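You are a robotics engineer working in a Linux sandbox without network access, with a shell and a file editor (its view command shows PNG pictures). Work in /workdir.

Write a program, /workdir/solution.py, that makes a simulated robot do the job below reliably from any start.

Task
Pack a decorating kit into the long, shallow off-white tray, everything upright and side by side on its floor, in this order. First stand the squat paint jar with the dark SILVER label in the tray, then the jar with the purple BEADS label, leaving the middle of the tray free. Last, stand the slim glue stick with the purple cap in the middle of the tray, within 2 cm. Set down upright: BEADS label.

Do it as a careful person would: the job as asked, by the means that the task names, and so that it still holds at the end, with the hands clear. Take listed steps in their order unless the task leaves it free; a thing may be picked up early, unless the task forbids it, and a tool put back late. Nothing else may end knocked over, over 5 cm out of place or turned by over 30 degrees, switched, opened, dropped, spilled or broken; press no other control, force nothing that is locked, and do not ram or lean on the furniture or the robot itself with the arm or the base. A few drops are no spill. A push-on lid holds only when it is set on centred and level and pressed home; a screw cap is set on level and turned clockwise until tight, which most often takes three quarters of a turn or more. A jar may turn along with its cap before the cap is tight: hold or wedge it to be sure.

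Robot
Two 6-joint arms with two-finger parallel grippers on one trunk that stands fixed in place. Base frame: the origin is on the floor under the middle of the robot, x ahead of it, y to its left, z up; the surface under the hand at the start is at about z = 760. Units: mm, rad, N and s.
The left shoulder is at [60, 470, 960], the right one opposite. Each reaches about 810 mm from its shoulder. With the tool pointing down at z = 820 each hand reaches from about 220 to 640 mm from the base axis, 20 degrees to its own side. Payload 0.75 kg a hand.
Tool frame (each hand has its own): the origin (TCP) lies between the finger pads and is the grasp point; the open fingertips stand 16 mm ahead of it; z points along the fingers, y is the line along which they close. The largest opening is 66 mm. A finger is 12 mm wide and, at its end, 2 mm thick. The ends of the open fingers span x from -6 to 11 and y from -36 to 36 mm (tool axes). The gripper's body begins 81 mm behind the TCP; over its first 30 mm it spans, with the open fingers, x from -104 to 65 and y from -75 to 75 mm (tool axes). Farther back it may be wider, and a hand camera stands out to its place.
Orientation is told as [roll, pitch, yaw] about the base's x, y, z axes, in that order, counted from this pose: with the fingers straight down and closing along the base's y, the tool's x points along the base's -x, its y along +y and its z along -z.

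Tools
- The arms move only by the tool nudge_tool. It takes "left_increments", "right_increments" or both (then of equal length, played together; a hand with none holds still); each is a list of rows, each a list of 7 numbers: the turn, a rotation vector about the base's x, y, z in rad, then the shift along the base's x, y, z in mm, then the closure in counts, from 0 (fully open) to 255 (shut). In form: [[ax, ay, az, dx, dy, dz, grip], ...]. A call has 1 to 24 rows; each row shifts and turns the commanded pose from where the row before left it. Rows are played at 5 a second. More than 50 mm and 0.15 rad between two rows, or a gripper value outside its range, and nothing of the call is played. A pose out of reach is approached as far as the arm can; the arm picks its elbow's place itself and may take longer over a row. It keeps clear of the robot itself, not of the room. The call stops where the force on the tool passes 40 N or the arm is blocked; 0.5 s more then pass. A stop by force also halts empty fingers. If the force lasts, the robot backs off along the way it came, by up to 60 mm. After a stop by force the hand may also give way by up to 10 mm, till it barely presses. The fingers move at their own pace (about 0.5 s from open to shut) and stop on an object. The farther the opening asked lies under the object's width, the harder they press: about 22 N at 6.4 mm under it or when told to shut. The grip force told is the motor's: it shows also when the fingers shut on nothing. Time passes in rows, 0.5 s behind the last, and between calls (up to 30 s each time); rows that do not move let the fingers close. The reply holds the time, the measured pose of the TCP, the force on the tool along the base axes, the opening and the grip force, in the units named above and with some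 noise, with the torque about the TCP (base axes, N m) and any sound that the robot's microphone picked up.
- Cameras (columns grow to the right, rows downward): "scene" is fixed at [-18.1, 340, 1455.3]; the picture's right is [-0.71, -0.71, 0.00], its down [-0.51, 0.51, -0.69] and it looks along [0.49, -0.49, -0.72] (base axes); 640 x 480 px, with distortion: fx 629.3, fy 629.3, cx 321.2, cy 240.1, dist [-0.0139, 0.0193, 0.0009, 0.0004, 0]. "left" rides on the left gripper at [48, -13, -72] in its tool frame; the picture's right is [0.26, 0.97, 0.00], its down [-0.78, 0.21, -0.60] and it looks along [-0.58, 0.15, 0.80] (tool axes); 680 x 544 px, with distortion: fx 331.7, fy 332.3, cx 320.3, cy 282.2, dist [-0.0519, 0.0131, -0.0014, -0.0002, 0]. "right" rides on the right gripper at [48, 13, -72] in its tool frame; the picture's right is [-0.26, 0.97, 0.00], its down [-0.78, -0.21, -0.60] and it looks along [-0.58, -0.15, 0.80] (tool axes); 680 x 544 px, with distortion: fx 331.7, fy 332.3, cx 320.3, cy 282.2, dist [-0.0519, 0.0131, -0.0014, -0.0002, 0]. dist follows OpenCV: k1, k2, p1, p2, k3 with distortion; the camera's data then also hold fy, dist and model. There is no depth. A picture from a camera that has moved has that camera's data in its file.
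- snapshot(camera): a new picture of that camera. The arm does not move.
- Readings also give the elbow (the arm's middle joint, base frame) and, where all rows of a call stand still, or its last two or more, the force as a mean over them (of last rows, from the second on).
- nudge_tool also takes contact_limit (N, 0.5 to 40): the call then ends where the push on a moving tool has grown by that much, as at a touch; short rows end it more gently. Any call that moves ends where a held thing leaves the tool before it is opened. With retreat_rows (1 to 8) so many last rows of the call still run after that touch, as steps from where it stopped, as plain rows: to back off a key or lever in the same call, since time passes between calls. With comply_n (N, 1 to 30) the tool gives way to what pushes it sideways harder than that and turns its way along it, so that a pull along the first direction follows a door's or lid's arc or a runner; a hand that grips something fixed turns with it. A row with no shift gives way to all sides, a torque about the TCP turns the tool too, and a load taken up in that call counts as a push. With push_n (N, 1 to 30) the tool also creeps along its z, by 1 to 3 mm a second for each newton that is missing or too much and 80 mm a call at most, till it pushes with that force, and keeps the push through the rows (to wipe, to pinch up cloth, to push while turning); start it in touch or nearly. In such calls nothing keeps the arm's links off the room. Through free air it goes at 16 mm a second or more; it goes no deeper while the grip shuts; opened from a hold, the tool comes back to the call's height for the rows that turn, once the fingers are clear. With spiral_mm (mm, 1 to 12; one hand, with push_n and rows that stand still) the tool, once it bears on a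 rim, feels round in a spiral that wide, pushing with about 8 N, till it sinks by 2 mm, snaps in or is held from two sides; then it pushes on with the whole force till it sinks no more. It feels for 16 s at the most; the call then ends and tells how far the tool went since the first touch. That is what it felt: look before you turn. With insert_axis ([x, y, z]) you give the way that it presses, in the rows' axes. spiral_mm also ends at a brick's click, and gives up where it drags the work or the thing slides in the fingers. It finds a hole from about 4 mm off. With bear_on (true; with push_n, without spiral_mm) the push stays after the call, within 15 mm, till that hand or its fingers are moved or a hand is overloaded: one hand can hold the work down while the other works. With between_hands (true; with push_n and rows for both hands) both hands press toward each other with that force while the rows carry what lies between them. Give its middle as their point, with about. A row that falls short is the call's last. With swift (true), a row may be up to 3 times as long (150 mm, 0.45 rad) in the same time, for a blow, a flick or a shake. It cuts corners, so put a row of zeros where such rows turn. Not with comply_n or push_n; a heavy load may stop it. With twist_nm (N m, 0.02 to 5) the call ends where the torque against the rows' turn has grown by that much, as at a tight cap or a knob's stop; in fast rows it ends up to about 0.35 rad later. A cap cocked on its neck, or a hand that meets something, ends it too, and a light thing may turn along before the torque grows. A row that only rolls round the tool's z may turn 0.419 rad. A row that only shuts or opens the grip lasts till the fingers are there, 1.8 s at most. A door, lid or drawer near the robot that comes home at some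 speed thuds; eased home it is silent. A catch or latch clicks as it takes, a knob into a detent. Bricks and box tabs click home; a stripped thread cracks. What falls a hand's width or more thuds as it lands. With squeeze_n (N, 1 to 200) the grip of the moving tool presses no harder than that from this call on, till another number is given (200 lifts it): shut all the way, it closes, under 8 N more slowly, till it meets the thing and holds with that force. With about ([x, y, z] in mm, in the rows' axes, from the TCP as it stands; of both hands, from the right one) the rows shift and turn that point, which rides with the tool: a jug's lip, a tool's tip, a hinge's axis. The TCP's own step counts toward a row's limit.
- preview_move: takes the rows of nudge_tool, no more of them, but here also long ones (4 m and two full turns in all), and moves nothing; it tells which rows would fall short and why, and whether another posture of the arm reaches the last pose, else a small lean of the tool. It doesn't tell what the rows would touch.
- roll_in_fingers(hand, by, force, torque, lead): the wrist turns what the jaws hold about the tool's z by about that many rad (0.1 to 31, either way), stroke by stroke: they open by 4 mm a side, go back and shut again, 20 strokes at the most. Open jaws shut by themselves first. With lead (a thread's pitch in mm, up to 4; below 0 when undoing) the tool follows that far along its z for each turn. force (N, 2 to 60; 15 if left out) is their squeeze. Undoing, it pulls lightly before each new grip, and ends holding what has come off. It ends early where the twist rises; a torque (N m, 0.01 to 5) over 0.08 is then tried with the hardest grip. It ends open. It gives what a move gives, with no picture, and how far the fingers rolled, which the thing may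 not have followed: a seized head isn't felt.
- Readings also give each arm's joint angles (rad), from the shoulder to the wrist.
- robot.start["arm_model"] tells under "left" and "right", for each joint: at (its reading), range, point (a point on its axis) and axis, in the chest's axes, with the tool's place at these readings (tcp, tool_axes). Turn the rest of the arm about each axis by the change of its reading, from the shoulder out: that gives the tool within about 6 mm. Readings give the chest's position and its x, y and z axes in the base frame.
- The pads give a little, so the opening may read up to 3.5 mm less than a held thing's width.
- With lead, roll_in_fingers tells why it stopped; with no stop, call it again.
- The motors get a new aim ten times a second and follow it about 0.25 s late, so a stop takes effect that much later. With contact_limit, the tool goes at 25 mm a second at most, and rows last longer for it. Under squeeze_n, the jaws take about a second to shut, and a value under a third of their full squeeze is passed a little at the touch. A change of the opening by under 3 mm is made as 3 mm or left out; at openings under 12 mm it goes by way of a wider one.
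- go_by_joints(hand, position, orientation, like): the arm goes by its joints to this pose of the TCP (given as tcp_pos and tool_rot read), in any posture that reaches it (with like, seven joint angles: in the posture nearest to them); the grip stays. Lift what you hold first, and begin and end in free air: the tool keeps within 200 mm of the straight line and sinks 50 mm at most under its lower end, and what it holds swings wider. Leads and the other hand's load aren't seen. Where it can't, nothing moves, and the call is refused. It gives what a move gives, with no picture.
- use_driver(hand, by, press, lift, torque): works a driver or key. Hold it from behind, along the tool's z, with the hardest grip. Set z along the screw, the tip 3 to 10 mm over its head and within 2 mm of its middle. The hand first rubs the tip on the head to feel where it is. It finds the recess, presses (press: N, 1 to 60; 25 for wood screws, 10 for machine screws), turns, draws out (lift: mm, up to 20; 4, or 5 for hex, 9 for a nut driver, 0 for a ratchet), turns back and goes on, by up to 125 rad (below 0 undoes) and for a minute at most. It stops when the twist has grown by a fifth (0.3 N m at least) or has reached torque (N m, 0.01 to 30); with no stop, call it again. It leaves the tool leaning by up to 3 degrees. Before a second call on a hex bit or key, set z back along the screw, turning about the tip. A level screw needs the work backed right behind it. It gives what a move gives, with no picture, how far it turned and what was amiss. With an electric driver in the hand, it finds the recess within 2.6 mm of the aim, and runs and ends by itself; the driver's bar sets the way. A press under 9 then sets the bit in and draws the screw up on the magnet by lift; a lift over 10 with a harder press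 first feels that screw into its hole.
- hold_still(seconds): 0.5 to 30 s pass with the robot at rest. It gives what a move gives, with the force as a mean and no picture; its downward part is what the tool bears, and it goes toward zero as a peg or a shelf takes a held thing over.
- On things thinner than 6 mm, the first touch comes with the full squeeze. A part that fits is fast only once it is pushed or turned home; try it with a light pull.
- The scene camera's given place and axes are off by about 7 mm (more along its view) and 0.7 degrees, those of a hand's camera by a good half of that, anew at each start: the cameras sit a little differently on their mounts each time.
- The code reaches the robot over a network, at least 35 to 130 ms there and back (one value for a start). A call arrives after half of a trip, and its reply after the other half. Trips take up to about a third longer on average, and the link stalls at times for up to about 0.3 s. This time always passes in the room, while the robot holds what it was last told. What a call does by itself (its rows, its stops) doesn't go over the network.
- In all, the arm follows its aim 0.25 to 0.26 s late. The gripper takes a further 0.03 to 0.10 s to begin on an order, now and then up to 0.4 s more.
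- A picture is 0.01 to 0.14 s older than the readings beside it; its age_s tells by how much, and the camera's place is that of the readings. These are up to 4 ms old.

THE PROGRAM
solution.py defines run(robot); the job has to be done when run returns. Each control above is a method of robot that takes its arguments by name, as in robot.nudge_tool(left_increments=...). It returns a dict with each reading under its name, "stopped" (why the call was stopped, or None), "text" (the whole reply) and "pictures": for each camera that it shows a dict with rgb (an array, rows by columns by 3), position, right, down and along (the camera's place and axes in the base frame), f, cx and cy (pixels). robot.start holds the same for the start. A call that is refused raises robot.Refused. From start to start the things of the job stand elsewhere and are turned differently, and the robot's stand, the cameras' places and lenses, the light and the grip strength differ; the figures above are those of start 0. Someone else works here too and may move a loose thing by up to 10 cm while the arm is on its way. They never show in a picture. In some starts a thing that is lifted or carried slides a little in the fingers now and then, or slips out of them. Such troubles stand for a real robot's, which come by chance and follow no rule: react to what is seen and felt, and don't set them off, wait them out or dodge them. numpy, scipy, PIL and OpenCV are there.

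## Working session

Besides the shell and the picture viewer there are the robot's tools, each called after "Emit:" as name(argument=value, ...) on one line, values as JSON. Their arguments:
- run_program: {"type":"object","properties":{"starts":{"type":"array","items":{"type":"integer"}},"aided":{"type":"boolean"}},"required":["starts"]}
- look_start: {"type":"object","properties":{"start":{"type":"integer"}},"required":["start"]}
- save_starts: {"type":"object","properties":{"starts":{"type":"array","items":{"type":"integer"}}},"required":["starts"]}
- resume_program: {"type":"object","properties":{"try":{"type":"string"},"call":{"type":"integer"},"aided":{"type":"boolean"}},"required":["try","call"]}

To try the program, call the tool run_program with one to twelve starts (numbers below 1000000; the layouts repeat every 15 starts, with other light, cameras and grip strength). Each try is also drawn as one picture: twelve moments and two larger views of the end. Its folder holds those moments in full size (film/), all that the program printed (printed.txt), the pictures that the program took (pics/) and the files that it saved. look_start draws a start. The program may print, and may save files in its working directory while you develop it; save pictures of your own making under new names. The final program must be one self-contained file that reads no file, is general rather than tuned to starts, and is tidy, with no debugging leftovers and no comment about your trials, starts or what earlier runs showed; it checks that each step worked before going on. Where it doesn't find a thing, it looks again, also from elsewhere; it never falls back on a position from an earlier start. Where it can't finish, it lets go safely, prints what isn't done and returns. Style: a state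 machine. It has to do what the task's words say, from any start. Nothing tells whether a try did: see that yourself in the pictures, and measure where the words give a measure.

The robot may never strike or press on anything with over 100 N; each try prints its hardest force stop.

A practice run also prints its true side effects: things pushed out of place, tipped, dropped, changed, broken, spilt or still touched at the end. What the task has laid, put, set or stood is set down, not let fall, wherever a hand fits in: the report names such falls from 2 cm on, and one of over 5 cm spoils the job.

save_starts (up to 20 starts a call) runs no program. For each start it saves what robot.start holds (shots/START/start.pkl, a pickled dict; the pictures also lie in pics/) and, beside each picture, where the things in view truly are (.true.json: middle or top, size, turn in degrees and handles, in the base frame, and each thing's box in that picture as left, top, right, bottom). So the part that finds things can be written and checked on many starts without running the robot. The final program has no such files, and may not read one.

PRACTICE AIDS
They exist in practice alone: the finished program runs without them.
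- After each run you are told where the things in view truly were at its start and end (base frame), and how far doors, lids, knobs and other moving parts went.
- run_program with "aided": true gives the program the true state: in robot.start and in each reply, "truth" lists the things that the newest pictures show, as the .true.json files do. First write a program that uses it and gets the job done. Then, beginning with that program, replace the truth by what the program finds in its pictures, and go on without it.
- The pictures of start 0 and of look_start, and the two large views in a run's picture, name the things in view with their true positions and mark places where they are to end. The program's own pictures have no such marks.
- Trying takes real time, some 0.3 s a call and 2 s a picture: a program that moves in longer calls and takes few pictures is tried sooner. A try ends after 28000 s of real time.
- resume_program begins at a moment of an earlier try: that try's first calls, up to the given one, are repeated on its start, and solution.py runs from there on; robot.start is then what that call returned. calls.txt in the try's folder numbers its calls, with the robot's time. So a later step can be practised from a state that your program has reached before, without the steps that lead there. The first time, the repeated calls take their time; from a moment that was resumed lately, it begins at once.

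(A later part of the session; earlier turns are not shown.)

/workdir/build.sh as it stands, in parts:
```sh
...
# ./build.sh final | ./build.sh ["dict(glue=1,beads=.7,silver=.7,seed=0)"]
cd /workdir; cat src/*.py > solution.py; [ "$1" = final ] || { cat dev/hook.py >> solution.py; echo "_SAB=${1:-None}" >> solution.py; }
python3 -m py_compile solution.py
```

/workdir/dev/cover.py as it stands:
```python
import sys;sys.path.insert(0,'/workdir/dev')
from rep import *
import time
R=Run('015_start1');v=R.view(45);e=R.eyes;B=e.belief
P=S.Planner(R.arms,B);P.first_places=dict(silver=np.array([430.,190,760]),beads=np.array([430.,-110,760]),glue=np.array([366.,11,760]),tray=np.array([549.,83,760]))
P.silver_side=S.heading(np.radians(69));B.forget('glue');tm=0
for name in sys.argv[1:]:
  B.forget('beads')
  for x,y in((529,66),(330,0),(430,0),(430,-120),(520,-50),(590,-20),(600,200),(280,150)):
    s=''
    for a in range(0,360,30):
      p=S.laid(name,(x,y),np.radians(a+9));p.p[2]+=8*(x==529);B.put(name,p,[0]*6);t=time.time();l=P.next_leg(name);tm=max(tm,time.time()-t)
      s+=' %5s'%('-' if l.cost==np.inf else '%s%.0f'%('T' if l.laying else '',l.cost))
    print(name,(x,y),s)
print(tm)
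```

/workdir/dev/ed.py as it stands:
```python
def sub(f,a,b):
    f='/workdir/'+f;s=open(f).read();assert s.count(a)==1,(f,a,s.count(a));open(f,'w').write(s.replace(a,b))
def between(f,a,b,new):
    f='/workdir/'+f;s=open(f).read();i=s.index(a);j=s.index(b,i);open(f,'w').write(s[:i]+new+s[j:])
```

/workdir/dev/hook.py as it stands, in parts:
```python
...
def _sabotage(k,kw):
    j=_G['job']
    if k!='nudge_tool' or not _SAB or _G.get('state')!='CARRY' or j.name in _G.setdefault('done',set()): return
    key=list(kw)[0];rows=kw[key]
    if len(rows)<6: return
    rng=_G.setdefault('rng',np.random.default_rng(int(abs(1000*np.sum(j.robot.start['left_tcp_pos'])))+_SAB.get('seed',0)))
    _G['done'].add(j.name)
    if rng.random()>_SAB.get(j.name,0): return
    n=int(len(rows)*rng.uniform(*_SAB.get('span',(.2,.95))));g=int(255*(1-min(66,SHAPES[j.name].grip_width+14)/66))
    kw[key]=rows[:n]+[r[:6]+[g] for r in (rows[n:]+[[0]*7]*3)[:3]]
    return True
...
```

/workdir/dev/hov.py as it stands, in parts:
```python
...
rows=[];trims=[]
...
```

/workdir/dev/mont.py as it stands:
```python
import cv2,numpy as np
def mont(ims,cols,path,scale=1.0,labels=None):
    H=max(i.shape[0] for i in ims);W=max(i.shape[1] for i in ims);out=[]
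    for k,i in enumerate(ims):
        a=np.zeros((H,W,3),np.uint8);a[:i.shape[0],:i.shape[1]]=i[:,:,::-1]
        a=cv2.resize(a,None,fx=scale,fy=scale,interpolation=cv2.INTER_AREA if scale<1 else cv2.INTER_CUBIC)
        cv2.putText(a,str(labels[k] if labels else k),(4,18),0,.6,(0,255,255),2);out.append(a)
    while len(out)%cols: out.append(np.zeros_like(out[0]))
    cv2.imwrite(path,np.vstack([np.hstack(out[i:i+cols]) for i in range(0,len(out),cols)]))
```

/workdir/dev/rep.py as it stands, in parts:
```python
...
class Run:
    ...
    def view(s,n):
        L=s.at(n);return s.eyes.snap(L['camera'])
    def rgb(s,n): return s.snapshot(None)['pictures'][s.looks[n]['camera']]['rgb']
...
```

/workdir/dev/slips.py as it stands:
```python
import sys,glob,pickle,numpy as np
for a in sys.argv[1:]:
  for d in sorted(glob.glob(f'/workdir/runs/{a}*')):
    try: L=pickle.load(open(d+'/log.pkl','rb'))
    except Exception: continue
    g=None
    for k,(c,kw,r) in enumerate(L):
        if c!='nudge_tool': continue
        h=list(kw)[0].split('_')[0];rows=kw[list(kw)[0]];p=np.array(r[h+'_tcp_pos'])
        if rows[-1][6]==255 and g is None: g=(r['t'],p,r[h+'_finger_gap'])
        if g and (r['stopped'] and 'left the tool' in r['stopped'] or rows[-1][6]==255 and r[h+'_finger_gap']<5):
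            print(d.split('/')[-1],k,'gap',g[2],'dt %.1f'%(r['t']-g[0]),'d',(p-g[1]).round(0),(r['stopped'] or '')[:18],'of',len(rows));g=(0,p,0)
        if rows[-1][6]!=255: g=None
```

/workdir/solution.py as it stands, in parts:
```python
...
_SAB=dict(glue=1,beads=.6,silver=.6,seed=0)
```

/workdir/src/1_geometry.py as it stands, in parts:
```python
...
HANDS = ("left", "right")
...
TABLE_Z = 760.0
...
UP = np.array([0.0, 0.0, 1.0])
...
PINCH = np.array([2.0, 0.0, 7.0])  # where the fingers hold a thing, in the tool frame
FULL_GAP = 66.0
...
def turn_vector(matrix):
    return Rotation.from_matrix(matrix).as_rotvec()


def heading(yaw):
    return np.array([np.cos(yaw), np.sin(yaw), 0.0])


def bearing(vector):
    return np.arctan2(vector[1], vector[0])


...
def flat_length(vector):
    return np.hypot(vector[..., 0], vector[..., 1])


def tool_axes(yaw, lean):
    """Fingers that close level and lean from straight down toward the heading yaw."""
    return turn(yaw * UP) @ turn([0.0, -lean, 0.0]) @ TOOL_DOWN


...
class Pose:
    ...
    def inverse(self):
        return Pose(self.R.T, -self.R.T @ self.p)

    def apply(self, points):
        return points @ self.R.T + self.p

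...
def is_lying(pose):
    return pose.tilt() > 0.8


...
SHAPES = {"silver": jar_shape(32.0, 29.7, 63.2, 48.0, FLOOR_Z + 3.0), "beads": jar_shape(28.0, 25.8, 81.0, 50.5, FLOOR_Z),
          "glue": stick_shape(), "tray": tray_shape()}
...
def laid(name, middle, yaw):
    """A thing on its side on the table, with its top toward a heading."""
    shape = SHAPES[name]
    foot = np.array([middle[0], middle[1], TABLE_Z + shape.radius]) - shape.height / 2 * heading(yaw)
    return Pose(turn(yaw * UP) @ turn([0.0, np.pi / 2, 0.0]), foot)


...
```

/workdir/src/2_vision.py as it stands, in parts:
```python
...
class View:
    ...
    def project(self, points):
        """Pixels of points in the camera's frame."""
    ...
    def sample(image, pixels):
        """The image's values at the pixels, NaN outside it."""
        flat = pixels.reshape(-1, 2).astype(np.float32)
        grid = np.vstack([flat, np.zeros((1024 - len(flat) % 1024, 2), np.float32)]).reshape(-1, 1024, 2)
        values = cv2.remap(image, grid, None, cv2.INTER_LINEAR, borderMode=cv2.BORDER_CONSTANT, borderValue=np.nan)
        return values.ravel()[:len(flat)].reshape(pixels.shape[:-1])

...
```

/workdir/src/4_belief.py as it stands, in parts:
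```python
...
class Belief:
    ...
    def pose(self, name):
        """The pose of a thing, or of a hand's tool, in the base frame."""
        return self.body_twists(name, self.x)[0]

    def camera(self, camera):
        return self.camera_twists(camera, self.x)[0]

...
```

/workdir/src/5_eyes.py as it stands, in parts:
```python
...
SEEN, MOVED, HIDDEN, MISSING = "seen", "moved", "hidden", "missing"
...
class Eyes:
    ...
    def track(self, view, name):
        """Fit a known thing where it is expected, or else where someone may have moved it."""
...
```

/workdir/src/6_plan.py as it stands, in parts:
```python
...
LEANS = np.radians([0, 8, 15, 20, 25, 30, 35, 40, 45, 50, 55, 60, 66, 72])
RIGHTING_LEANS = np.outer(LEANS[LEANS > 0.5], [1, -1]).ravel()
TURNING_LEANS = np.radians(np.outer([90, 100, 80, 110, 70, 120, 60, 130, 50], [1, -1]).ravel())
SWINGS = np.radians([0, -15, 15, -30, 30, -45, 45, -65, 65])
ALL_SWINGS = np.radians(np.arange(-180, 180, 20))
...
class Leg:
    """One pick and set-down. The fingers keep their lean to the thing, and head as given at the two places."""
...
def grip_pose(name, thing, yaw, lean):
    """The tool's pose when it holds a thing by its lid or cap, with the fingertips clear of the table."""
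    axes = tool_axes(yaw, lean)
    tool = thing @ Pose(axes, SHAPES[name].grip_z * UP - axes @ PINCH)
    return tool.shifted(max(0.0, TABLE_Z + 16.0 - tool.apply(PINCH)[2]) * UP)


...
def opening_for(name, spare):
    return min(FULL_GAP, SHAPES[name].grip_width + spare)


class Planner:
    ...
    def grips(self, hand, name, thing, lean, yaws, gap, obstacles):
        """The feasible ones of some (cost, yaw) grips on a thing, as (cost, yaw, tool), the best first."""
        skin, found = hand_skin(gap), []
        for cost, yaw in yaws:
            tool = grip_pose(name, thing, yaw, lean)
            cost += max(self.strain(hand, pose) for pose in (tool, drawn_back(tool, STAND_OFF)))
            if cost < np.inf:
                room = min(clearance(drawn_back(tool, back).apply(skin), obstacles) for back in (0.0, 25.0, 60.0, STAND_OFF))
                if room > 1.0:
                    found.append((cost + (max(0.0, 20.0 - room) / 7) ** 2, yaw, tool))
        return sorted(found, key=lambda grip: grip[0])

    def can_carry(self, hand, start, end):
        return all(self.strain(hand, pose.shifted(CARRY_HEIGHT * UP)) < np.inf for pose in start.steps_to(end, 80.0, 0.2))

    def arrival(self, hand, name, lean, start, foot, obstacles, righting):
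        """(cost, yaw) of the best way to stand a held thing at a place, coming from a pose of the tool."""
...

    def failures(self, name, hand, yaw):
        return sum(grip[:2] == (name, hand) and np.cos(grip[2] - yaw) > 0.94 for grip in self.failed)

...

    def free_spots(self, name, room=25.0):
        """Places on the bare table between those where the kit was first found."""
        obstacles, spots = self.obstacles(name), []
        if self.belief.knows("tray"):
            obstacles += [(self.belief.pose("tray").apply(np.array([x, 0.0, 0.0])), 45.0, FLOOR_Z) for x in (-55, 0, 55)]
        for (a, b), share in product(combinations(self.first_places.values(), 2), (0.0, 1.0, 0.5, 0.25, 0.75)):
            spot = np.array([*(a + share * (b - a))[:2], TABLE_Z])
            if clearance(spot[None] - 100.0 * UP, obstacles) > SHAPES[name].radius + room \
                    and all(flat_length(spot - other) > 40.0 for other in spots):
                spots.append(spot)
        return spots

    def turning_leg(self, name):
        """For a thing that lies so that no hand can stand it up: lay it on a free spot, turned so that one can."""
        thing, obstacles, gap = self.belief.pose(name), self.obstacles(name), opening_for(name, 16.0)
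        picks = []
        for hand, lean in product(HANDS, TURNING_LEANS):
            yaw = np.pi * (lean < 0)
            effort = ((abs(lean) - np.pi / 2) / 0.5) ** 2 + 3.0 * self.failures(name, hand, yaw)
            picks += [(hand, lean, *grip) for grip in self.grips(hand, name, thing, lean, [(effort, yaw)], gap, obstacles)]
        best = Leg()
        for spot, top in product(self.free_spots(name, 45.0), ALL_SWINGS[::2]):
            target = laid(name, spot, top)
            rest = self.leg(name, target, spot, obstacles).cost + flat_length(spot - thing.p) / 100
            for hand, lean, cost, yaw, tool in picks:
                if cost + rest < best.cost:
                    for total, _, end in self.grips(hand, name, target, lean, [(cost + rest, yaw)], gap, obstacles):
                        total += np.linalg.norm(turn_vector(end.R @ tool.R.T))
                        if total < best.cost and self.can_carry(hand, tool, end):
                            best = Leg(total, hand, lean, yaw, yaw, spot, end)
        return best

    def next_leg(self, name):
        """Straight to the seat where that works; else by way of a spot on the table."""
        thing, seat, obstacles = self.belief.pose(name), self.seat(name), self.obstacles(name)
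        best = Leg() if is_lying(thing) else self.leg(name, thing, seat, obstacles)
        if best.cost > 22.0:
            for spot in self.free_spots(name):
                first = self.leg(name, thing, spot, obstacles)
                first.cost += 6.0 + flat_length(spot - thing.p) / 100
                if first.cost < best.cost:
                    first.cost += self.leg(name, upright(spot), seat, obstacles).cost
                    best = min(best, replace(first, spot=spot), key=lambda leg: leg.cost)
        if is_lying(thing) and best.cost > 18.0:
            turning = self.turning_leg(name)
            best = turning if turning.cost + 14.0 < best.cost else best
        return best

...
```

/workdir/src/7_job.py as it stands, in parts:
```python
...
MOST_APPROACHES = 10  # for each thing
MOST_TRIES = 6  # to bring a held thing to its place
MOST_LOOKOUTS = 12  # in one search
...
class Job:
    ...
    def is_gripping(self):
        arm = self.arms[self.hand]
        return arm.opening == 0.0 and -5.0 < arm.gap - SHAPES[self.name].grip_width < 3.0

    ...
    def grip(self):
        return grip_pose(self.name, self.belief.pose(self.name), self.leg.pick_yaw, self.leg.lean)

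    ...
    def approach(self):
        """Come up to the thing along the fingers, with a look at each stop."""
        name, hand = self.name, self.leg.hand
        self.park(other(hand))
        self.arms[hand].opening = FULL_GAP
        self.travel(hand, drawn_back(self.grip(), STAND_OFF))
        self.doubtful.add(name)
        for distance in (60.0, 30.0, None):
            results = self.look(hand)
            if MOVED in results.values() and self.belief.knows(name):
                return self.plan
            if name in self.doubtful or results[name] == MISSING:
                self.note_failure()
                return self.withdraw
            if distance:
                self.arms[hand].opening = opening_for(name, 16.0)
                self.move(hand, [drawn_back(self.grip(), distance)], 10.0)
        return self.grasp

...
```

```bash
cd /workdir && python3 - <<'E'
import sys;sys.path.insert(0,'/workdir/dev')
from ed import *
f='src/6_plan.py'
sub(f,"[90, 100, 80, 110, 70, 120, 60, 130, 50], [1, -1]).ravel())\n","np.arange(50, 145, 10), [1, -1]).ravel())\nROLLS = np.radians([0, -10, 10, -22, 22])\n")
sub(f,'''            if cost < np.inf:
                room =''','''            if cost < np.inf and tool.apply(skin)[:, 2].min() > TABLE_Z + 2.0:
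                room =''')
between(f,'    def failures(','    def free_spots(','''    def picks(self, hand, name, thing, lean, obstacles):
        """The feasible grips to pick a thing up with; those like one that has failed come late."""
        if is_lying(thing):
            yaws = [(8.0 * abs(roll), np.pi * (lean < 0) + roll) for roll in ROLLS]
        else:
            yaws = [(3.0 * abs(swing), bearing(thing.p - self.arms[hand].shoulder) + swing) for swing in SWINGS]
        failed = np.array([grip[2] for grip in self.failed if grip[:2] == (name, hand)])
        yaws = [(cost + 3.0 * np.sum(np.cos(failed - yaw) > 0.94), yaw) for cost, yaw in yaws]
        return self.grips(hand, name, thing, lean, yaws, opening_for(name, 16.0), obstacles)

    def leg(self, name, thing, foot, obstacles):
        """The best leg from a thing's pose to standing at a place. A lying thing is taken from the side of its top."""
        best, lying = Leg(), is_lying(thing)
        for hand, lean in product(HANDS, RIGHTING_LEANS if lying else LEANS):
            cost = ((abs(lean) - 0.9) / 0.4) ** 2 if lying else ((lean - 0.2) / 0.3) ** 2
            picks = self.picks(hand, name, thing, lean, obstacles) if cost < best.cost else []
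            if picks and cost + picks[0][0] < best.cost:
                pick_cost, pick_yaw, tool = picks[0]
                place_cost, place_yaw = self.arrival(hand, name, lean, tool, foot, obstacles, lying)
                if cost + pick_cost + place_cost < best.cost:
                    best = Leg(cost + pick_cost + place_cost, hand, lean, pick_yaw, place_yaw)
        return best

''')
between(f,'    def turning_leg(','    def next_leg(','''    def turning_leg(self, name):
        """For a thing that lies so that no hand can stand it up: lay it on a free spot, turned so that one can."""
        thing, obstacles, best = self.belief.pose(name), self.obstacles(name), Leg()
        picks = [(cost + ((abs(lean) - np.pi / 2) / 0.5) ** 2, hand, lean, yaw, tool)
                 for hand, lean in product(HANDS, TURNING_LEANS)
                 for cost, yaw, tool in self.picks(hand, name, thing, lean, obstacles)[:1]]
        for spot, top in product(self.free_spots(name, 45.0) if picks else [], ALL_SWINGS[::2]):
            target, rest = laid(name, spot, top), None
            for cost, hand, lean, yaw, tool in picks:
                for total, _, end in self.grips(hand, name, target, lean, [(cost, yaw)], FULL_GAP, obstacles):
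                    total += flat_length(spot - thing.p) / 100 + np.linalg.norm(turn_vector(end.R @ tool.R.T))
                    if total < best.cost and self.can_carry(hand, tool, end):
                        rest = rest or self.leg(name, target, spot, obstacles)
                        if total + rest.cost < best.cost:
                            best = Leg(total + rest.cost, hand, lean, yaw, yaw, spot, end)
        return best

''')
sub(f,"[(cost, yaw)], FULL_GAP, obstacles)","[(cost, yaw)], opening_for(name, 10.0), obstacles)")
E
OMP_NUM_THREADS=1 python3 dev/cover.py beads glue
```

```text
beads (529, 66)      -     -    15     -    17     9     8     9     8    11    T6   T11
beads (330, 0)     10     8     8     8     8     7     7     8     8     7     8     9
beads (430, 0)     T3    10     7     7     8     7     7     8     8     7     8    12
beads (430, -120)     14    T2    11     8     8     8     8    10     8     7     7    10
beads (520, -50)     T4    T3    12    10     8     8     8     8     8     8    11    T5
beads (590, -20)    T10     -    T9    18    12     9     9     9     9    12     -     -
beads (600, 200)     T6    15    11     8     9    17     -     -   T11     -     -   T11
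beads (280, 150)      9     8     8     9    11     8     8     8     8     9     9     9
glue (529, 66)      -     -     -     -    14    10    10    10    10    14     -     -
glue (330, 0)     12     9     9    10    11     9     9     9    11     9     9    11
glue (430, 0)     T3    T2    10     9    10     9     9     9     9     9    10    T2
glue (430, -120)     T2    T2    14    10    10    10    10    13    10     9     9    12
glue (520, -50)     T4    T3    T3    15    10    10    10    10    10    10    15    T4
glue (590, -20)      -     -     -     -     -    11    11    11    10     -     -     -
glue (600, 200)     T6    T5    12    10    10    20     -     -     -     -     -     -
glue (280, 150)     10    10    10    11    T2    10    10    10    10    10    11    11
1.19693922996521
```

```bash
cd /workdir && python3 - <<'E'
import sys;sys.path.insert(0,'/workdir/dev')
from ed import *
sub('src/6_plan.py','''    """The tool's pose when it holds a thing by its lid or cap, with the fingertips clear of the table."""
    axes = tool_axes(yaw, lean)
    tool = thing @ Pose(axes, SHAPES[name].grip_z * UP - axes @ PINCH)
''','''    """The tool's pose when it holds a thing, with the fingertips clear of the table.

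    It holds the lid or cap, or the body where it comes from the side and the body fits between the fingers.
    """
    axes, shape = tool_axes(yaw, lean), SHAPES[name]
    by_body = abs(lean) > 1.3 and 2 * shape.radius < FULL_GAP - 8.0
    tool = thing @ Pose(axes, (0.45 * shape.height if by_body else shape.grip_z) * UP - axes @ PINCH)
''')
sub('src/7_job.py',"SHAPES[self.name].grip_width < 3.0","SHAPES[self.name].grip_width < 5.0")
E
OMP_NUM_THREADS=1 python3 dev/cover.py beads glue
```

```text
beads (529, 66)     T3    T5    15    T4    17     9     8     9     8    11    T9    T8
beads (330, 0)     10     8     8     8     8     7     7     8     8     7     8     9
beads (430, 0)     T2    10     7     7     8     7     7     8     8     7     8    12
beads (430, -120)     14    T2    11     8     8     8     8    10     8     7     7    10
beads (520, -50)     T3    T2    12    10     8     8     8     8     8     8    11    T4
beads (590, -20)     T7    T6    T6    18    12     9     9     9     9    12   T10    T8
beads (600, 200)      -    15    11     8     9    17    T9    T5    T5    T3   T11     -
beads (280, 150)      9     8     8     9    11     8     8     8     8     9     9     9
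glue (529, 66)     T4    T5    T4    T5    14    10    10    10    10    14     -    T6
glue (330, 0)     12     9     9    10    11     9     9     9    11     9     9    11
glue (430, 0)     T2    T1    10     9    10     9     9     9     9     9    10    T2
glue (430, -120)     T2    T2    14    10    10    10    10    13    10     9     9    12
glue (520, -50)     T3    T2    T2    15    10    10    10    10    10    10    15    T4
glue (590, -20)     T7    T6    T5     -     -    11    11    11    10     -     -    T8
glue (600, 200)      -    T6    12    10    10    20     -    T5    T4    T3    T7     -
glue (280, 150)     10    10    10    11    T2    10    10    10    10    10    11    11
1.24961256980896
```

```bash
cd /workdir && cat > /tmp/a.py <<'E'
import sys;sys.path.insert(0,'/workdir/dev')
from rep import *
ims=[]
for d in ('014_start20','014_start23','014_start15','015_start6'):
  R=Run(d);c=0
  for n,L in R.looks.items():
    if L['camera']=='scene' or L.get('res',{}).get('beads')!='seen' or L['holder'].get('beads'): continue
    v=R.view(n);e=R.eyes;B=e.belief;e.track(v,'beads');rel=B.camera(v.camera).inverse()@B.pose('beads')
    cam=rel.inverse().p
    if np.hypot(*cam[:2])<110: continue
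    A=np.radians(np.arange(0,360,1.));Z=np.arange(80,0,-.25);pts=np.array([[[28*np.cos(a),28*np.sin(a),z] for a in A] for z in Z])
    px=v.project(rel.apply(pts));face=(pts[...,:2]*(cam[:2]-pts[...,:2])).sum(-1)>0.25*28*np.hypot(*cam[:2])
    im=cv2.remap(R.rgb(n),px.astype(np.float32),None,1)*face[...,None].astype(np.uint8)
    pu=np.nan_to_num(v.sample(v.channels['purple'],px))*face
    prof=np.percentile(pu,93,axis=1)
    if prof.max()>.5:
        zz=Z[prof>prof.max()/2];print(d,n,zz.min(),zz.max(),prof.max().round(2));ims.append(im);c+=1
    if c>=2: break
from mont import mont
mont(ims,4,'/workdir/m.png',1)
E
OMP_NUM_THREADS=1 python3 /tmp/a.py
```

```text
014_start20 37 15.25 67.0 1.39
014_start20 60 13.75 68.75 1.23
014_start15 67 15.75 65.75 1.45
014_start15 69 15.5 65.25 1.46
015_start6 30 15.25 66.75 1.64
015_start6 32 15.75 66.75 1.67
```

View /workdir/m.png

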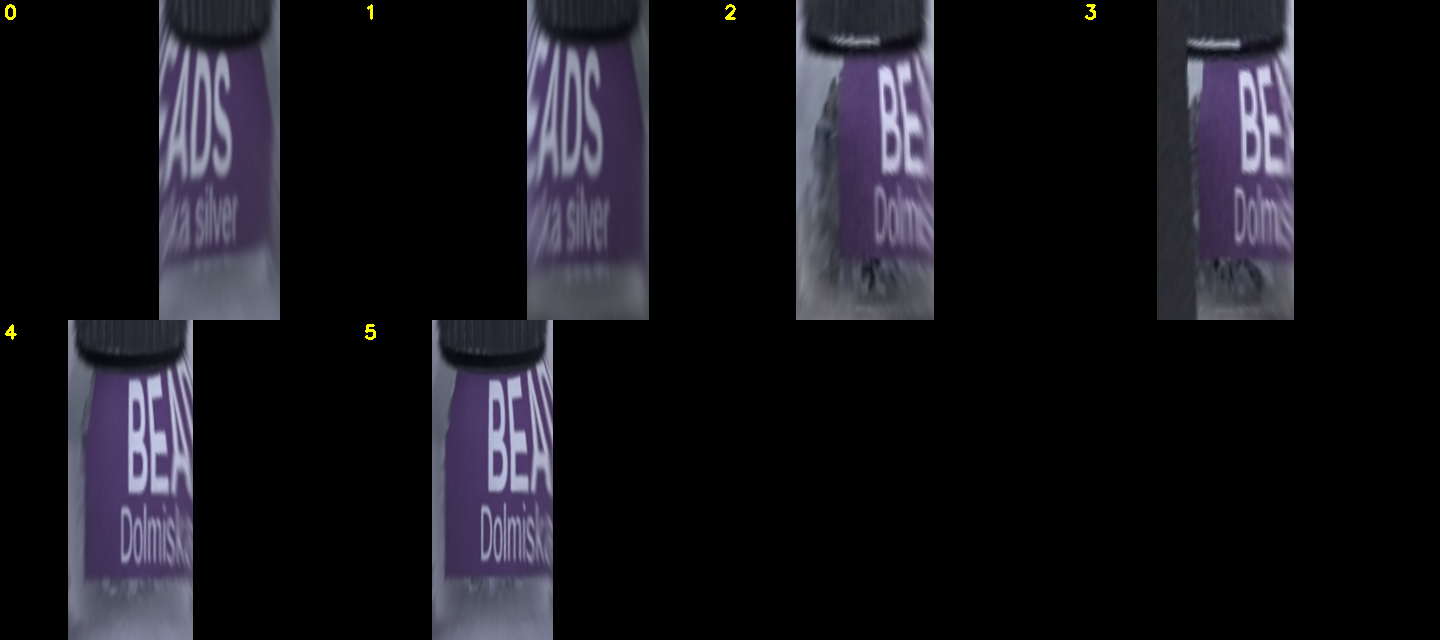

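```bash
cd /workdir && python3 - <<'E'
import sys;sys.path.insert(0,'/workdir/dev')
from ed import *
sub('src/7_job.py','''            if name in self.doubtful or results[name] == MISSING:
''','''            if results[name] == MISSING or (name in self.doubtful and self.approaches[name] < WARY_APPROACHES):
''')
sub('src/7_job.py','''MOST_TRIES =''','''WARY_APPROACHES = 4  # from this one on, a thing is taken even where the hand's camera can't make it out
MOST_TRIES =''')
sub('dev/hook.py','''    kw[key]=rows[:n]+''','''    if _SAB.get('tip'):
        a=heading(rng.uniform(0,6.283))*.13;kw[key]=rows[:n]+[[*a.tolist(),0,0,1,255]]*(3 if j.name=='glue' else 5)+[[0]*6+[255]]*2+[[0]*6+[0]]*3+[[0,0,0,0,0,15,0]]*2;return True
    kw[key]=rows[:n]+''')
E
./build.sh "dict(glue=1,beads=.6,silver=.25,seed=1,tip=1,span=(.1,.7))"
```

```text
(no output)
```

Emit:
run_program(starts=[7,8,9,11,12,16], aided=true)

```text
start 7: the program ran to its end; ended at 64 s after 46 calls; force stops 0; side effects: none; picture: runs/016_start7/film.png
truly, at the start (base frame, mm): silver paint jar middle [430.0, 290.0, 790.0], turned -90.0 degrees; emblem tray top [576.0, 141.0, 763.0], turned 64.0 degrees; bead jar middle [430.0, -10.0, 799.0], turned -90.0 degrees; glue stick middle [303.0, 14.0, 808.0], turned 12.0 degrees; bead jar lid middle [430.0, -10.0, 835.0], turned -90.0 degrees; silver paint jar lid middle [430.0, 290.0, 817.0], turned -90.0 degrees; press screw middle [600.0, -225.0, 1000.0], turned to 0.0 degrees (shut 0.0, open 1800.0); press yoke middle [615.0, -225.0, 870.0], slid to 0.0 (shut 0.0, open 60.0); press platen middle [615.0, -225.0, 844.0], slid to -0.0 (shut 0.0, open 14.0); emblem tray middle [576.0, 141.0, 766.0], turned 64.0 degrees; glue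 brush middle [751.0, 16.0, 848.0], turned 60.0 degrees; glue brush pot middle [735.0, 25.0, 802.0], turned -90.0 degrees; glue jar lid middle [725.0, 115.0, 817.0], turned -80.0 degrees; iron weight middle [745.0, -75.0, 796.0], turned -90.0 degrees; glue jar middle [725.0, 115.0, 790.0], turned -80.0 degrees
truly, at the end (base frame, mm): silver paint jar middle [596.0, 184.0, 796.0], turned -94.0 degrees; bead jar middle [537.0, 18.0, 799.0], turned -81.0 degrees; glue stick middle [303.0, 14.0, 808.0], turned 12.0 degrees; press screw middle [600.0, -225.0, 1000.0], turned to 0.0 degrees (shut 0.0, open 1800.0); press yoke middle [615.0, -225.0, 870.0], slid to 0.0 (shut 0.0, open 60.0); press platen middle [615.0, -225.0, 844.0], slid to -0.0 (shut 0.0, open 14.0); silver paint jar lid middle [594.0, 185.0, 823.0], turned -94.0 degrees
truly, parts that move: press screw turns from 0 (shut) to 1800 (open) degrees: 0 at the start, 0 to 0 on the way, 0 at the end; press yoke slides from 0 (shut) to 60 (open) mm: 0 at the start, 0 to 0 on the way, 0 at the end; press platen slides from 0 (shut) to 14 (open) mm: -0 at the start, -0 to -0 on the way, -0 at the end; glue gun switch slides from 0 (shut) to 7 (open) mm: 0 at the start, 0 to 0 on the way, 0 at the end; hot-melt stick slides from 0 (shut) to 64 (open) mm: 0 at the start, 0 to 0 on the way, 0 at the end
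A move ended early: INJECTED drop
Lost hold of the BEADS jar; looking for it.
A move ended early: the left wrist would have to flip over
A move ended early: the left wrist would have to flip over
A move ended early: the left wrist would have to flip over
A move ended early: the left wrist would have to flip over
A move ended early: the left wrist would have to flip over
A move ended early: the left wrist would have to flip over
A move ended early: the left wrist would have to flip over
A move ended early: the left wrist would have to flip over
A move ended early: the left wrist would have to flip over
A move ended early: the left wrist would have to flip over
A move ended early: the left wrist would have to flip over
Not found: the BEADS jar.
Not done: the BEADS jar, the glue stick not standing in place in the tray.

start 8: the program ran to its end; ended at 213 s after 155 calls; force stops 0; side effects: none; picture: runs/016_start8/film.png
truly, at the start (base frame, mm): silver paint jar middle [509.0, -170.0, 790.0], turned -135.0 degrees; emblem tray top [474.0, -318.0, 763.0], turned 102.0 degrees; bead jar middle [297.0, -382.0, 799.0], turned -135.0 degrees; glue stick middle [363.0, -187.0, 808.0], turned -162.0 degrees; bead jar lid middle [297.0, -382.0, 835.0], turned -135.0 degrees; emblem tray middle [474.0, -318.0, 766.0], turned 102.0 degrees; silver paint jar lid middle [509.0, -170.0, 817.0], turned -135.0 degrees; press yoke middle [276.0, -665.0, 870.0], slid to 0.0 (shut 0.0, open 60.0); glue brush middle [542.0, -591.0, 848.0], turned 15.0 degrees; glue jar lid middle [594.0, -502.0, 817.0], turned -125.0 degrees; press platen middle [276.0, -665.0, 844.0], slid to -0.0 (shut 0.0, open 14.0); glue brush pot middle [537.0, -573.0, 802.0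], turned -135.0 degrees; glue jar middle [594.0, -502.0, 790.0], turned -125.0 degrees; iron weight middle [474.0, -651.0, 796.0], turned -135.0 degrees; glue gun switch middle [598.0, -677.0, 854.0], slid to 0.0 (shut 0.0, open 7.0); hot glue gun middle [601.0, -672.0, 806.0], turned 45.0 degrees
truly, at the end (base frame, mm): silver paint jar middle [464.0, -269.0, 796.0], turned -142.0 degrees; emblem tray top [473.0, -318.0, 763.0], turned 102.0 degrees; bead jar middle [482.0, -369.0, 803.0], turned -141.0 degrees; glue stick middle [474.0, -324.0, 812.0], turned 84.0 degrees; press screw middle [265.0, -654.0, 1000.0], turned to 0.0 degrees (shut 0.0, open 1800.0); bead jar lid middle [482.0, -369.0, 839.0], turned -141.0 degrees; press yoke middle [276.0, -665.0, 870.0], slid to 0.0 (shut 0.0, open 60.0); press platen middle [276.0, -665.0, 844.0], slid to -0.0 (shut 0.0, open 14.0); silver paint jar lid middle [466.0, -269.0, 823.0], turned -142.0 degrees; emblem tray middle [473.0, -318.0, 766.0], turned 102.0 degrees; glue brush middle [542.0, -591.0, 848.0], turned 15.0 degrees; glue brush pot middle [537.0, -573.0, 802.0], turned -135.0 degrees; glue jar lid middle [594.0, -502.0, 817.0], turned -125.0 degrees; iron weight middle [474.0, -651.0, 796.0], turned -135.0 degrees; glue jar middle [594.0, -502.0, 790.0], turned -125.0 degrees; hot-melt stick middle [565.0, -709.0, 851.0], slid to 0.0 (shut 0.0, open 64.0)
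truly, parts that move: press yoke slides from 0 (shut) to 60 (open) mm: 0 at the start, 0 to 0 on the way, 0 at the end; press platen slides from 0 (shut) to 14 (open) mm: -0 at the start, -0 to -0 on the way, -0 at the end; glue gun switch slides from 0 (shut) to 7 (open) mm: 0 at the start, 0 to 0 on the way, 0 at the end; board clip turns from 0 (shut) to 28 (open) degrees: -0 at the start, -0 to -0 on the way, -0 at the end; glue gun trigger turns from 0 (shut) to 16 (open) degrees: -0 at the start, -0 to -0 on the way, -0 at the end; hot-melt stick slides from 0 (shut) to 64 (open) mm: 0 at the start, 0 to 0 on the way, 0 at the end; press screw turns from 0 (shut) to 1800 (open) degrees: 0 at the start, 0 to 0 on the way, 0 at the end
A move ended early: INJECTED drop
Lost hold of the glue stick; looking for it.
The kit is packed.

start 9: the program ran to its end; ended at 230 s after 173 calls; force stops 0; side effects: none; picture: runs/016_start9/film.png
truly, at the start (base frame, mm): silver paint jar middle [430.0, 190.0, 790.0], turned -90.0 degrees; emblem tray top [543.0, 23.0, 763.0], turned -35.0 degrees; bead jar middle [430.0, -110.0, 799.0], turned -90.0 degrees; glue stick middle [423.0, -19.0, 808.0], turned -15.0 degrees; silver paint jar lid middle [430.0, 190.0, 817.0], turned -90.0 degrees; bead jar lid middle [430.0, -110.0, 835.0], turned -90.0 degrees; press screw middle [600.0, -325.0, 1000.0], turned to 0.0 degrees (shut 0.0, open 1800.0); emblem tray middle [543.0, 23.0, 766.0], turned -35.0 degrees; press yoke middle [615.0, -325.0, 870.0], slid to 0.0 (shut 0.0, open 60.0); press platen middle [615.0, -325.0, 844.0], slid to -0.0 (shut 0.0, open 14.0)
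truly, at the end (base frame, mm): silver paint jar middle [504.0, 50.0, 796.0], turned -97.0 degrees; emblem tray top [543.0, 23.0, 763.0], turned -35.0 degrees; bead jar middle [585.0, -6.0, 803.0], turned -166.0 degrees; glue stick middle [547.0, 23.0, 812.0], turned -5.0 degrees; press screw middle [600.0, -325.0, 1000.0], turned to 0.0 degrees (shut 0.0, open 1800.0); press yoke middle [615.0, -325.0, 870.0], slid to 0.0 (shut 0.0, open 60.0); press platen middle [615.0, -325.0, 844.0], slid to -0.0 (shut 0.0, open 14.0)
truly, parts that move: press screw turns from 0 (shut) to 1800 (open) degrees: 0 at the start, 0 to 0 on the way, 0 at the end; press yoke slides from 0 (shut) to 60 (open) mm: 0 at the start, 0 to 0 on the way, 0 at the end; press platen slides from 0 (shut) to 14 (open) mm: -0 at the start, -0 to -0 on the way, -0 at the end; board clip turns from 0 (shut) to 28 (open) degrees: -0 at the start, -0 to -0 on the way, -0 at the end; glue gun switch slides from 0 (shut) to 7 (open) mm: 0 at the start, 0 to 0 on the way, 0 at the end; glue gun trigger turns from 0 (shut) to 16 (open) degrees: -0 at the start, -0 to -0 on the way, -0 at the end
A move ended early: INJECTED drop
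A move ended early: stopped in row 5 (right hand): the held thing left the tool; the commanded pose is now the measured one
Lost hold of the BEADS jar; looking for it.
A move ended early: stopped in row 5 (right hand): the held thing left the tool; the commanded pose is now the measured one
Lost hold of the BEADS jar; looking for it.
A move ended early: INJECTED drop
The kit is packed.

start 11: the program ran to its end; ended at 172 s after 133 calls; force stops 0; side effects: none; picture: runs/016_start11/film.png
truly, at the start (base frame, mm): silver paint jar middle [430.0, 190.0, 790.0], turned -90.0 degrees; emblem tray top [553.0, -19.0, 763.0], turned 60.0 degrees; bead jar middle [430.0, -110.0, 799.0], turned -90.0 degrees; glue stick middle [300.0, 78.0, 808.0], turned -84.0 degrees; bead jar lid middle [430.0, -110.0, 835.0], turned -90.0 degrees; silver paint jar lid middle [430.0, 190.0, 817.0], turned -90.0 degrees; press screw middle [600.0, -325.0, 1000.0], turned to 0.0 degrees (shut 0.0, open 1800.0); emblem tray middle [553.0, -19.0, 766.0], turned 60.0 degrees; press yoke middle [615.0, -325.0, 870.0], slid to 0.0 (shut 0.0, open 60.0)
truly, at the end (base frame, mm): silver paint jar middle [575.0, 22.0, 796.0], turned -78.0 degrees; emblem tray top [553.0, -20.0, 763.0], turned 60.0 degrees; bead jar middle [528.0, -62.0, 803.0], turned -99.0 degrees; glue stick middle [551.0, -23.0, 812.0], turned -93.0 degrees; press screw middle [600.0, -325.0, 1000.0], turned to 0.0 degrees (shut 0.0, open 1800.0); press yoke middle [615.0, -325.0, 870.0], slid to 0.0 (shut 0.0, open 60.0); press platen middle [615.0, -325.0, 844.0], slid to -0.0 (shut 0.0, open 14.0); press-out ring middle [350.0, 750.0, 775.0], turned -90.0 degrees; board clip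 middle [615.0, 564.0, 776.0], turned to -0.0 degrees (shut 0.0, open 28.0)
truly, parts that move: press screw turns from 0 (shut) to 1800 (open) degrees: 0 at the start, 0 to 0 on the way, 0 at the end; press yoke slides from 0 (shut) to 60 (open) mm: 0 at the start, 0 to 0 on the way, 0 at the end; press platen slides from 0 (shut) to 14 (open) mm: -0 at the start, -0 to -0 on the way, -0 at the end; board clip turns from 0 (shut) to 28 (open) degrees: -0 at the start, -0 to -0 on the way, -0 at the end; glue gun switch slides from 0 (shut) to 7 (open) mm: 0 at the start, 0 to 0 on the way, 0 at the end; glue gun trigger turns from 0 (shut) to 16 (open) degrees: -0 at the start, -0 to -0 on the way, -0 at the end
A move ended early: INJECTED drop
A move ended early: INJECTED drop
Lost hold of the BEADS jar; looking for it.
A move ended early: INJECTED drop
The kit is packed.

start 12: the program ran to its end; ended at 225 s after 163 calls; force stops 0; side effects: none; picture: runs/016_start12/film.png
truly, at the start (base frame, mm): silver paint jar middle [430.0, 790.0, 790.0], turned -90.0 degrees; emblem tray top [578.0, 636.0, 763.0], turned 56.0 degrees; bead jar middle [430.0, 490.0, 799.0], turned -90.0 degrees; glue stick middle [269.0, 680.0, 808.0], turned 60.0 degrees; bead jar lid middle [430.0, 490.0, 835.0], turned -90.0 degrees; press screw middle [600.0, 275.0, 1000.0], turned to 0.0 degrees (shut 0.0, open 1800.0); press yoke middle [615.0, 275.0, 870.0], slid to 0.0 (shut 0.0, open 60.0); press platen middle [615.0, 275.0, 844.0], slid to -0.0 (shut 0.0, open 14.0); emblem tray middle [578.0, 636.0, 766.0], turned 56.0 degrees
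truly, at the end (base frame, mm): silver paint jar middle [606.0, 676.0, 795.0], turned -113.0 degrees; emblem tray top [579.0, 636.0, 763.0], turned 55.0 degrees; bead jar middle [549.0, 594.0, 803.0], turned -79.0 degrees; glue stick middle [576.0, 630.0, 812.0], turned 100.0 degrees; press screw middle [600.0, 275.0, 1000.0], turned to 0.0 degrees (shut 0.0, open 1800.0); bead jar lid middle [549.0, 594.0, 839.0], turned -79.0 degrees; press yoke middle [615.0, 275.0, 870.0], slid to 0.0 (shut 0.0, open 60.0); press platen middle [615.0, 275.0, 844.0], slid to -0.0 (shut 0.0, open 14.0); emblem tray middle [579.0, 636.0, 766.0], turned 55.0 degrees; silver paint jar lid middle [605.0, 677.0, 822.0], turned -113.0 degrees
truly, parts that move: press screw turns from 0 (shut) to 1800 (open) degrees: 0 at the start, 0 to 0 on the way, 0 at the end; press yoke slides from 0 (shut) to 60 (open) mm: 0 at the start, 0 to 0 on the way, 0 at the end; press platen slides from 0 (shut) to 14 (open) mm: -0 at the start, -0 to -0 on the way, -0 at the end; glue gun switch slides from 0 (shut) to 7 (open) mm: 0 at the start, 0 to 0 on the way, 0 at the end; glue gun trigger turns from 0 (shut) to 16 (open) degrees: -0 at the start, -0 to -0 on the way, -0 at the end
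A move ended early: INJECTED drop
Lost hold of the glue stick; looking for it.
The kit is packed.

start 16: the program ran to its end; ended at 64 s after 46 calls; force stops 0; side effects: bead jar was dropped, not set down; picture: runs/016_start16/film.png
truly, at the start (base frame, mm): silver paint jar middle [430.0, 190.0, 790.0], turned -90.0 degrees; emblem tray top [549.0, 83.0, 763.0], turned 69.0 degrees; bead jar middle [430.0, -110.0, 799.0], turned -90.0 degrees; glue stick middle [366.0, 11.0, 808.0], turned -1.0 degrees; bead jar lid middle [430.0, -110.0, 835.0], turned -90.0 degrees; silver paint jar lid middle [430.0, 190.0, 817.0], turned -90.0 degrees; press screw middle [600.0, -325.0, 1000.0], turned to 0.0 degrees (shut 0.0, open 1800.0); press yoke middle [615.0, -325.0, 870.0], slid to 0.0 (shut 0.0, open 60.0); emblem tray middle [549.0, 83.0, 766.0], turned 69.0 degrees; press platen middle [615.0, -325.0, 844.0], slid to -0.0 (shut 0.0, open 14.0)
truly, at the end (base frame, mm): silver paint jar middle [568.0, 130.0, 796.0], turned -86.0 degrees; emblem tray top [549.0, 85.0, 763.0], turned 69.0 degrees; bead jar middle [549.0, -43.0, 799.0], turned -85.0 degrees; glue stick middle [366.0, 11.0, 808.0], turned -1.0 degrees; press screw middle [600.0, -325.0, 1000.0], turned to 0.0 degrees (shut 0.0, open 1800.0); press yoke middle [615.0, -325.0, 870.0], slid to 0.0 (shut 0.0, open 60.0); press platen middle [615.0, -325.0, 844.0], slid to -0.0 (shut 0.0, open 14.0); press-out ring middle [350.0, 750.0, 775.0], turned -90.0 degrees; board clip middle [615.0, 564.0, 776.0], turned to -0.0 degrees (shut 0.0, open 28.0); silver paint jar lid middle [570.0, 129.0, 823.0], turned -86.0 degrees
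truly, parts that move: press screw turns from 0 (shut) to 1800 (open) degrees: 0 at the start, 0 to 0 on the way, 0 at the end; press yoke slides from 0 (shut) to 60 (open) mm: 0 at the start, 0 to 0 on the way, 0 at the end; press platen slides from 0 (shut) to 14 (open) mm: -0 at the start, -0 to -0 on the way, -0 at the end; board clip turns from 0 (shut) to 28 (open) degrees: -0 at the start, -0 to -0 on the way, -0 at the end; glue gun switch slides from 0 (shut) to 7 (open) mm: 0 at the start, 0 to 0 on the way, 0 at the end
A move ended early: INJECTED drop
Lost hold of the BEADS jar; looking for it.
A move ended early: the left wrist would have to flip over
A move ended early: the left wrist would have to flip over
A move ended early: the left wrist would have to flip over
A move ended early: the left wrist would have to flip over
A move ended early: the left wrist would have to flip over
A move ended early: the left wrist would have to flip over
A move ended early: the left wrist would have to flip over
A move ended early: the left wrist would have to flip over
A move ended early: the left wrist would have to flip over
A move ended early: the left wrist would have to flip over
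A move ended early: the left wrist would have to flip over
Not found: the BEADS jar.
Not done: the BEADS jar, the glue stick not standing in place in the tray.
```

```bash
cd /workdir && python3 dev/s.py 016 | grep -v INJECTED | cut -c1-420; python3 - <<'E'
import pickle,numpy as np
for d in('016_start7','016_start16'):
    L=pickle.load(open(f'/workdir/runs/{d}/log.pkl','rb'))
    for k in (-6,-5,-4,-3,-1):
        c,kw,r=L[k]
        if 'left_joint angles' in r: print(d,k,c,r['left_joint angles'],r['left_tcp_pos'],r['left_tool_rot'])
E
sed -n '/RECOVER/,$p' runs/016_start7/dbg.txt | head -8 | cut -c1-200; python3 -c "
import pickle;s=pickle.load(open('/workdir/shots/0/start.pkl','rb'));print(s['arm_model']['left']['range'],s['arm_model']['left']['at'])"
```

```text
start11  Sl40:glc[RECOVER]lchdR(47,-1,9)w Br20:glc[RECOVER]w{61 bmo}?bt Br20:glchdR(-50,0,4)w Gr30:glc[RECOVER]{102 bmo tmo}l{103 bmo tmo}chdR(-2,0,4)w?g!g!g IF
      #17 TEXT left hand out of reach, approached as far as the arm can: row 11 (row 11: the arm can't take that pos
      #101 TEXT right hand out of reach, approached as far as the arm can: row 13 (row 13: the arm is stretched; sho
start12  Sl15:glchdR(45,1,5)w Bl8:glchdR(-52,1,4)w Gl15:glc[RECOVER]w{73 gmo}?gt!gt!g Gl90*:gl[LAY][PUTDOWN]w{99 gmo}?g Gl-55*:glchdR(-89,266,1)w Gl15:glchdR(-6,-0,3)w?g!g!g!g IF
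start16  Sl15:glchdR(49,1,6)w Bl35:glc[RECOVER]w[RECOVER]w[RECOVER]w[RECOVER]w[RECOVER]w[RECOVER]w[RECOVER]w[RECOVER]w[RECOVER]w[RECOVER]w[RECOVER]wF
start7  Sl15:glchdR(48,-0,7)w Bl20:glc[RECOVER]w[RECOVER]w[RECOVER]w[RECOVER]w[RECOVER]w[RECOVER]w[RECOVER]w[RECOVER]w[RECOVER]w[RECOVER]w[RECOVER]wF
start8  Sr8:glchdR(49,1,8)w Br8:glc{50 smi}hdR(-51,2,5)w Gr15:glc[RECOVER]w{78 gmo}?g Gr90*:gl[LAY][PUTDOWN]w{100 gmo}?g Gr50*:glchdR(-9,96,1)w Gr15:glchdR(-4,-1,6)w IF
start9  Sl15:glchdR(47,-1,9)w Br40:glc[RECOVER]lc[ASIDE]chdR(35,172,-1)w Br40:w Br40:gl[RECOVER]w{81 bmo}?b Br40:gl[RECOVER]w{99 bmo}?bt Br40:glchdR(-51,-0,4)w Gl30:glc[RECOVER]lchdR(-4,-2,5)w?g IF
      #45 TEXT right hand out of reach, approached as far as the arm can: row 6 (row 6: joint 6 at its end (1 is at 
      #76 STOPPED stopped in row 5 (right hand): SLIP gaps 65.9 0.0
      #94 STOPPED stopped in row 5 (right hand): SLIP gaps 65.9 0.0
      #148 TEXT left hand out of reach, approached as far as the arm can: row 7 (row 7: the arm is stretched; short 
016_start7 -5 nudge_tool [0.754, 0.541, 0.0, 1.693, -0.105, -0.044, 0.056] [500.4, 55.5, 886.1] [0.063, -0.951, -0.838]
016_start7 -4 go_by_joints [0.756, 0.541, 0.0, 1.695, -0.079, -0.051, 0.031] [500.2, 54.7, 887.0] [0.061, -0.958, -0.836]
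016_start7 -3 nudge_tool [0.756, 0.541, 0.0, 1.696, -0.105, -0.054, 0.059] [499.6, 54.4, 886.2] [0.058, -0.958, -0.833]
016_start7 -1 nudge_tool [0.15, -0.403, 0.0, 2.089, -0.01, 1.428, -0.049] [298.3, 436.0, 1025.1] [0.012, -0.028, -0.201]
016_start16 -6 nudge_tool [0.803, 0.63, 0.0, 1.648, 0.01, -0.449, -0.031] [509.8, 5.8, 921.3] [0.087, -1.313, -0.888]
016_start16 -5 go_by_joints [0.803, 0.63, 0.0, 1.648, 0.012, -0.447, -0.035] [509.8, 6.0, 921.1] [0.094, -1.311, -0.895]
016_start16 -4 nudge_tool [0.803, 0.63, 0.0, 1.648, 0.016, -0.447, -0.04] [510.0, 6.1, 921.2] [0.101, -1.311, -0.901]
016_start16 -3 go_by_joints [0.803, 0.63, 0.0, 1.648, 0.016, -0.447, -0.04] [510.0, 6.1, 921.2] [0.101, -1.311, -0.901]
016_start16 -1 nudge_tool [0.136, -0.387, 0.0, 2.068, 0.019, 1.388, -0.023] [311.9, 431.8, 1028.2] [-0.018, -0.075, -0.155]
RECOVER beads 
WITHDRAW beads 
RECOVER beads 
WITHDRAW beads 
RECOVER beads 
WITHDRAW beads 
RECOVER beads 
WITHDRAW beads 
[[-3.05433, 3.05433], [-1.81514, 1.22173], [0.0, 0.0], [0.03491, 3.10669], [-3.05433, 3.05433], [-1.8326, 2.19911], [-3.05433, 3.05433]] [0.71332, 0.16057, 0.0, 1.5776, 0.00122, 1.41599, 0.7114]
```

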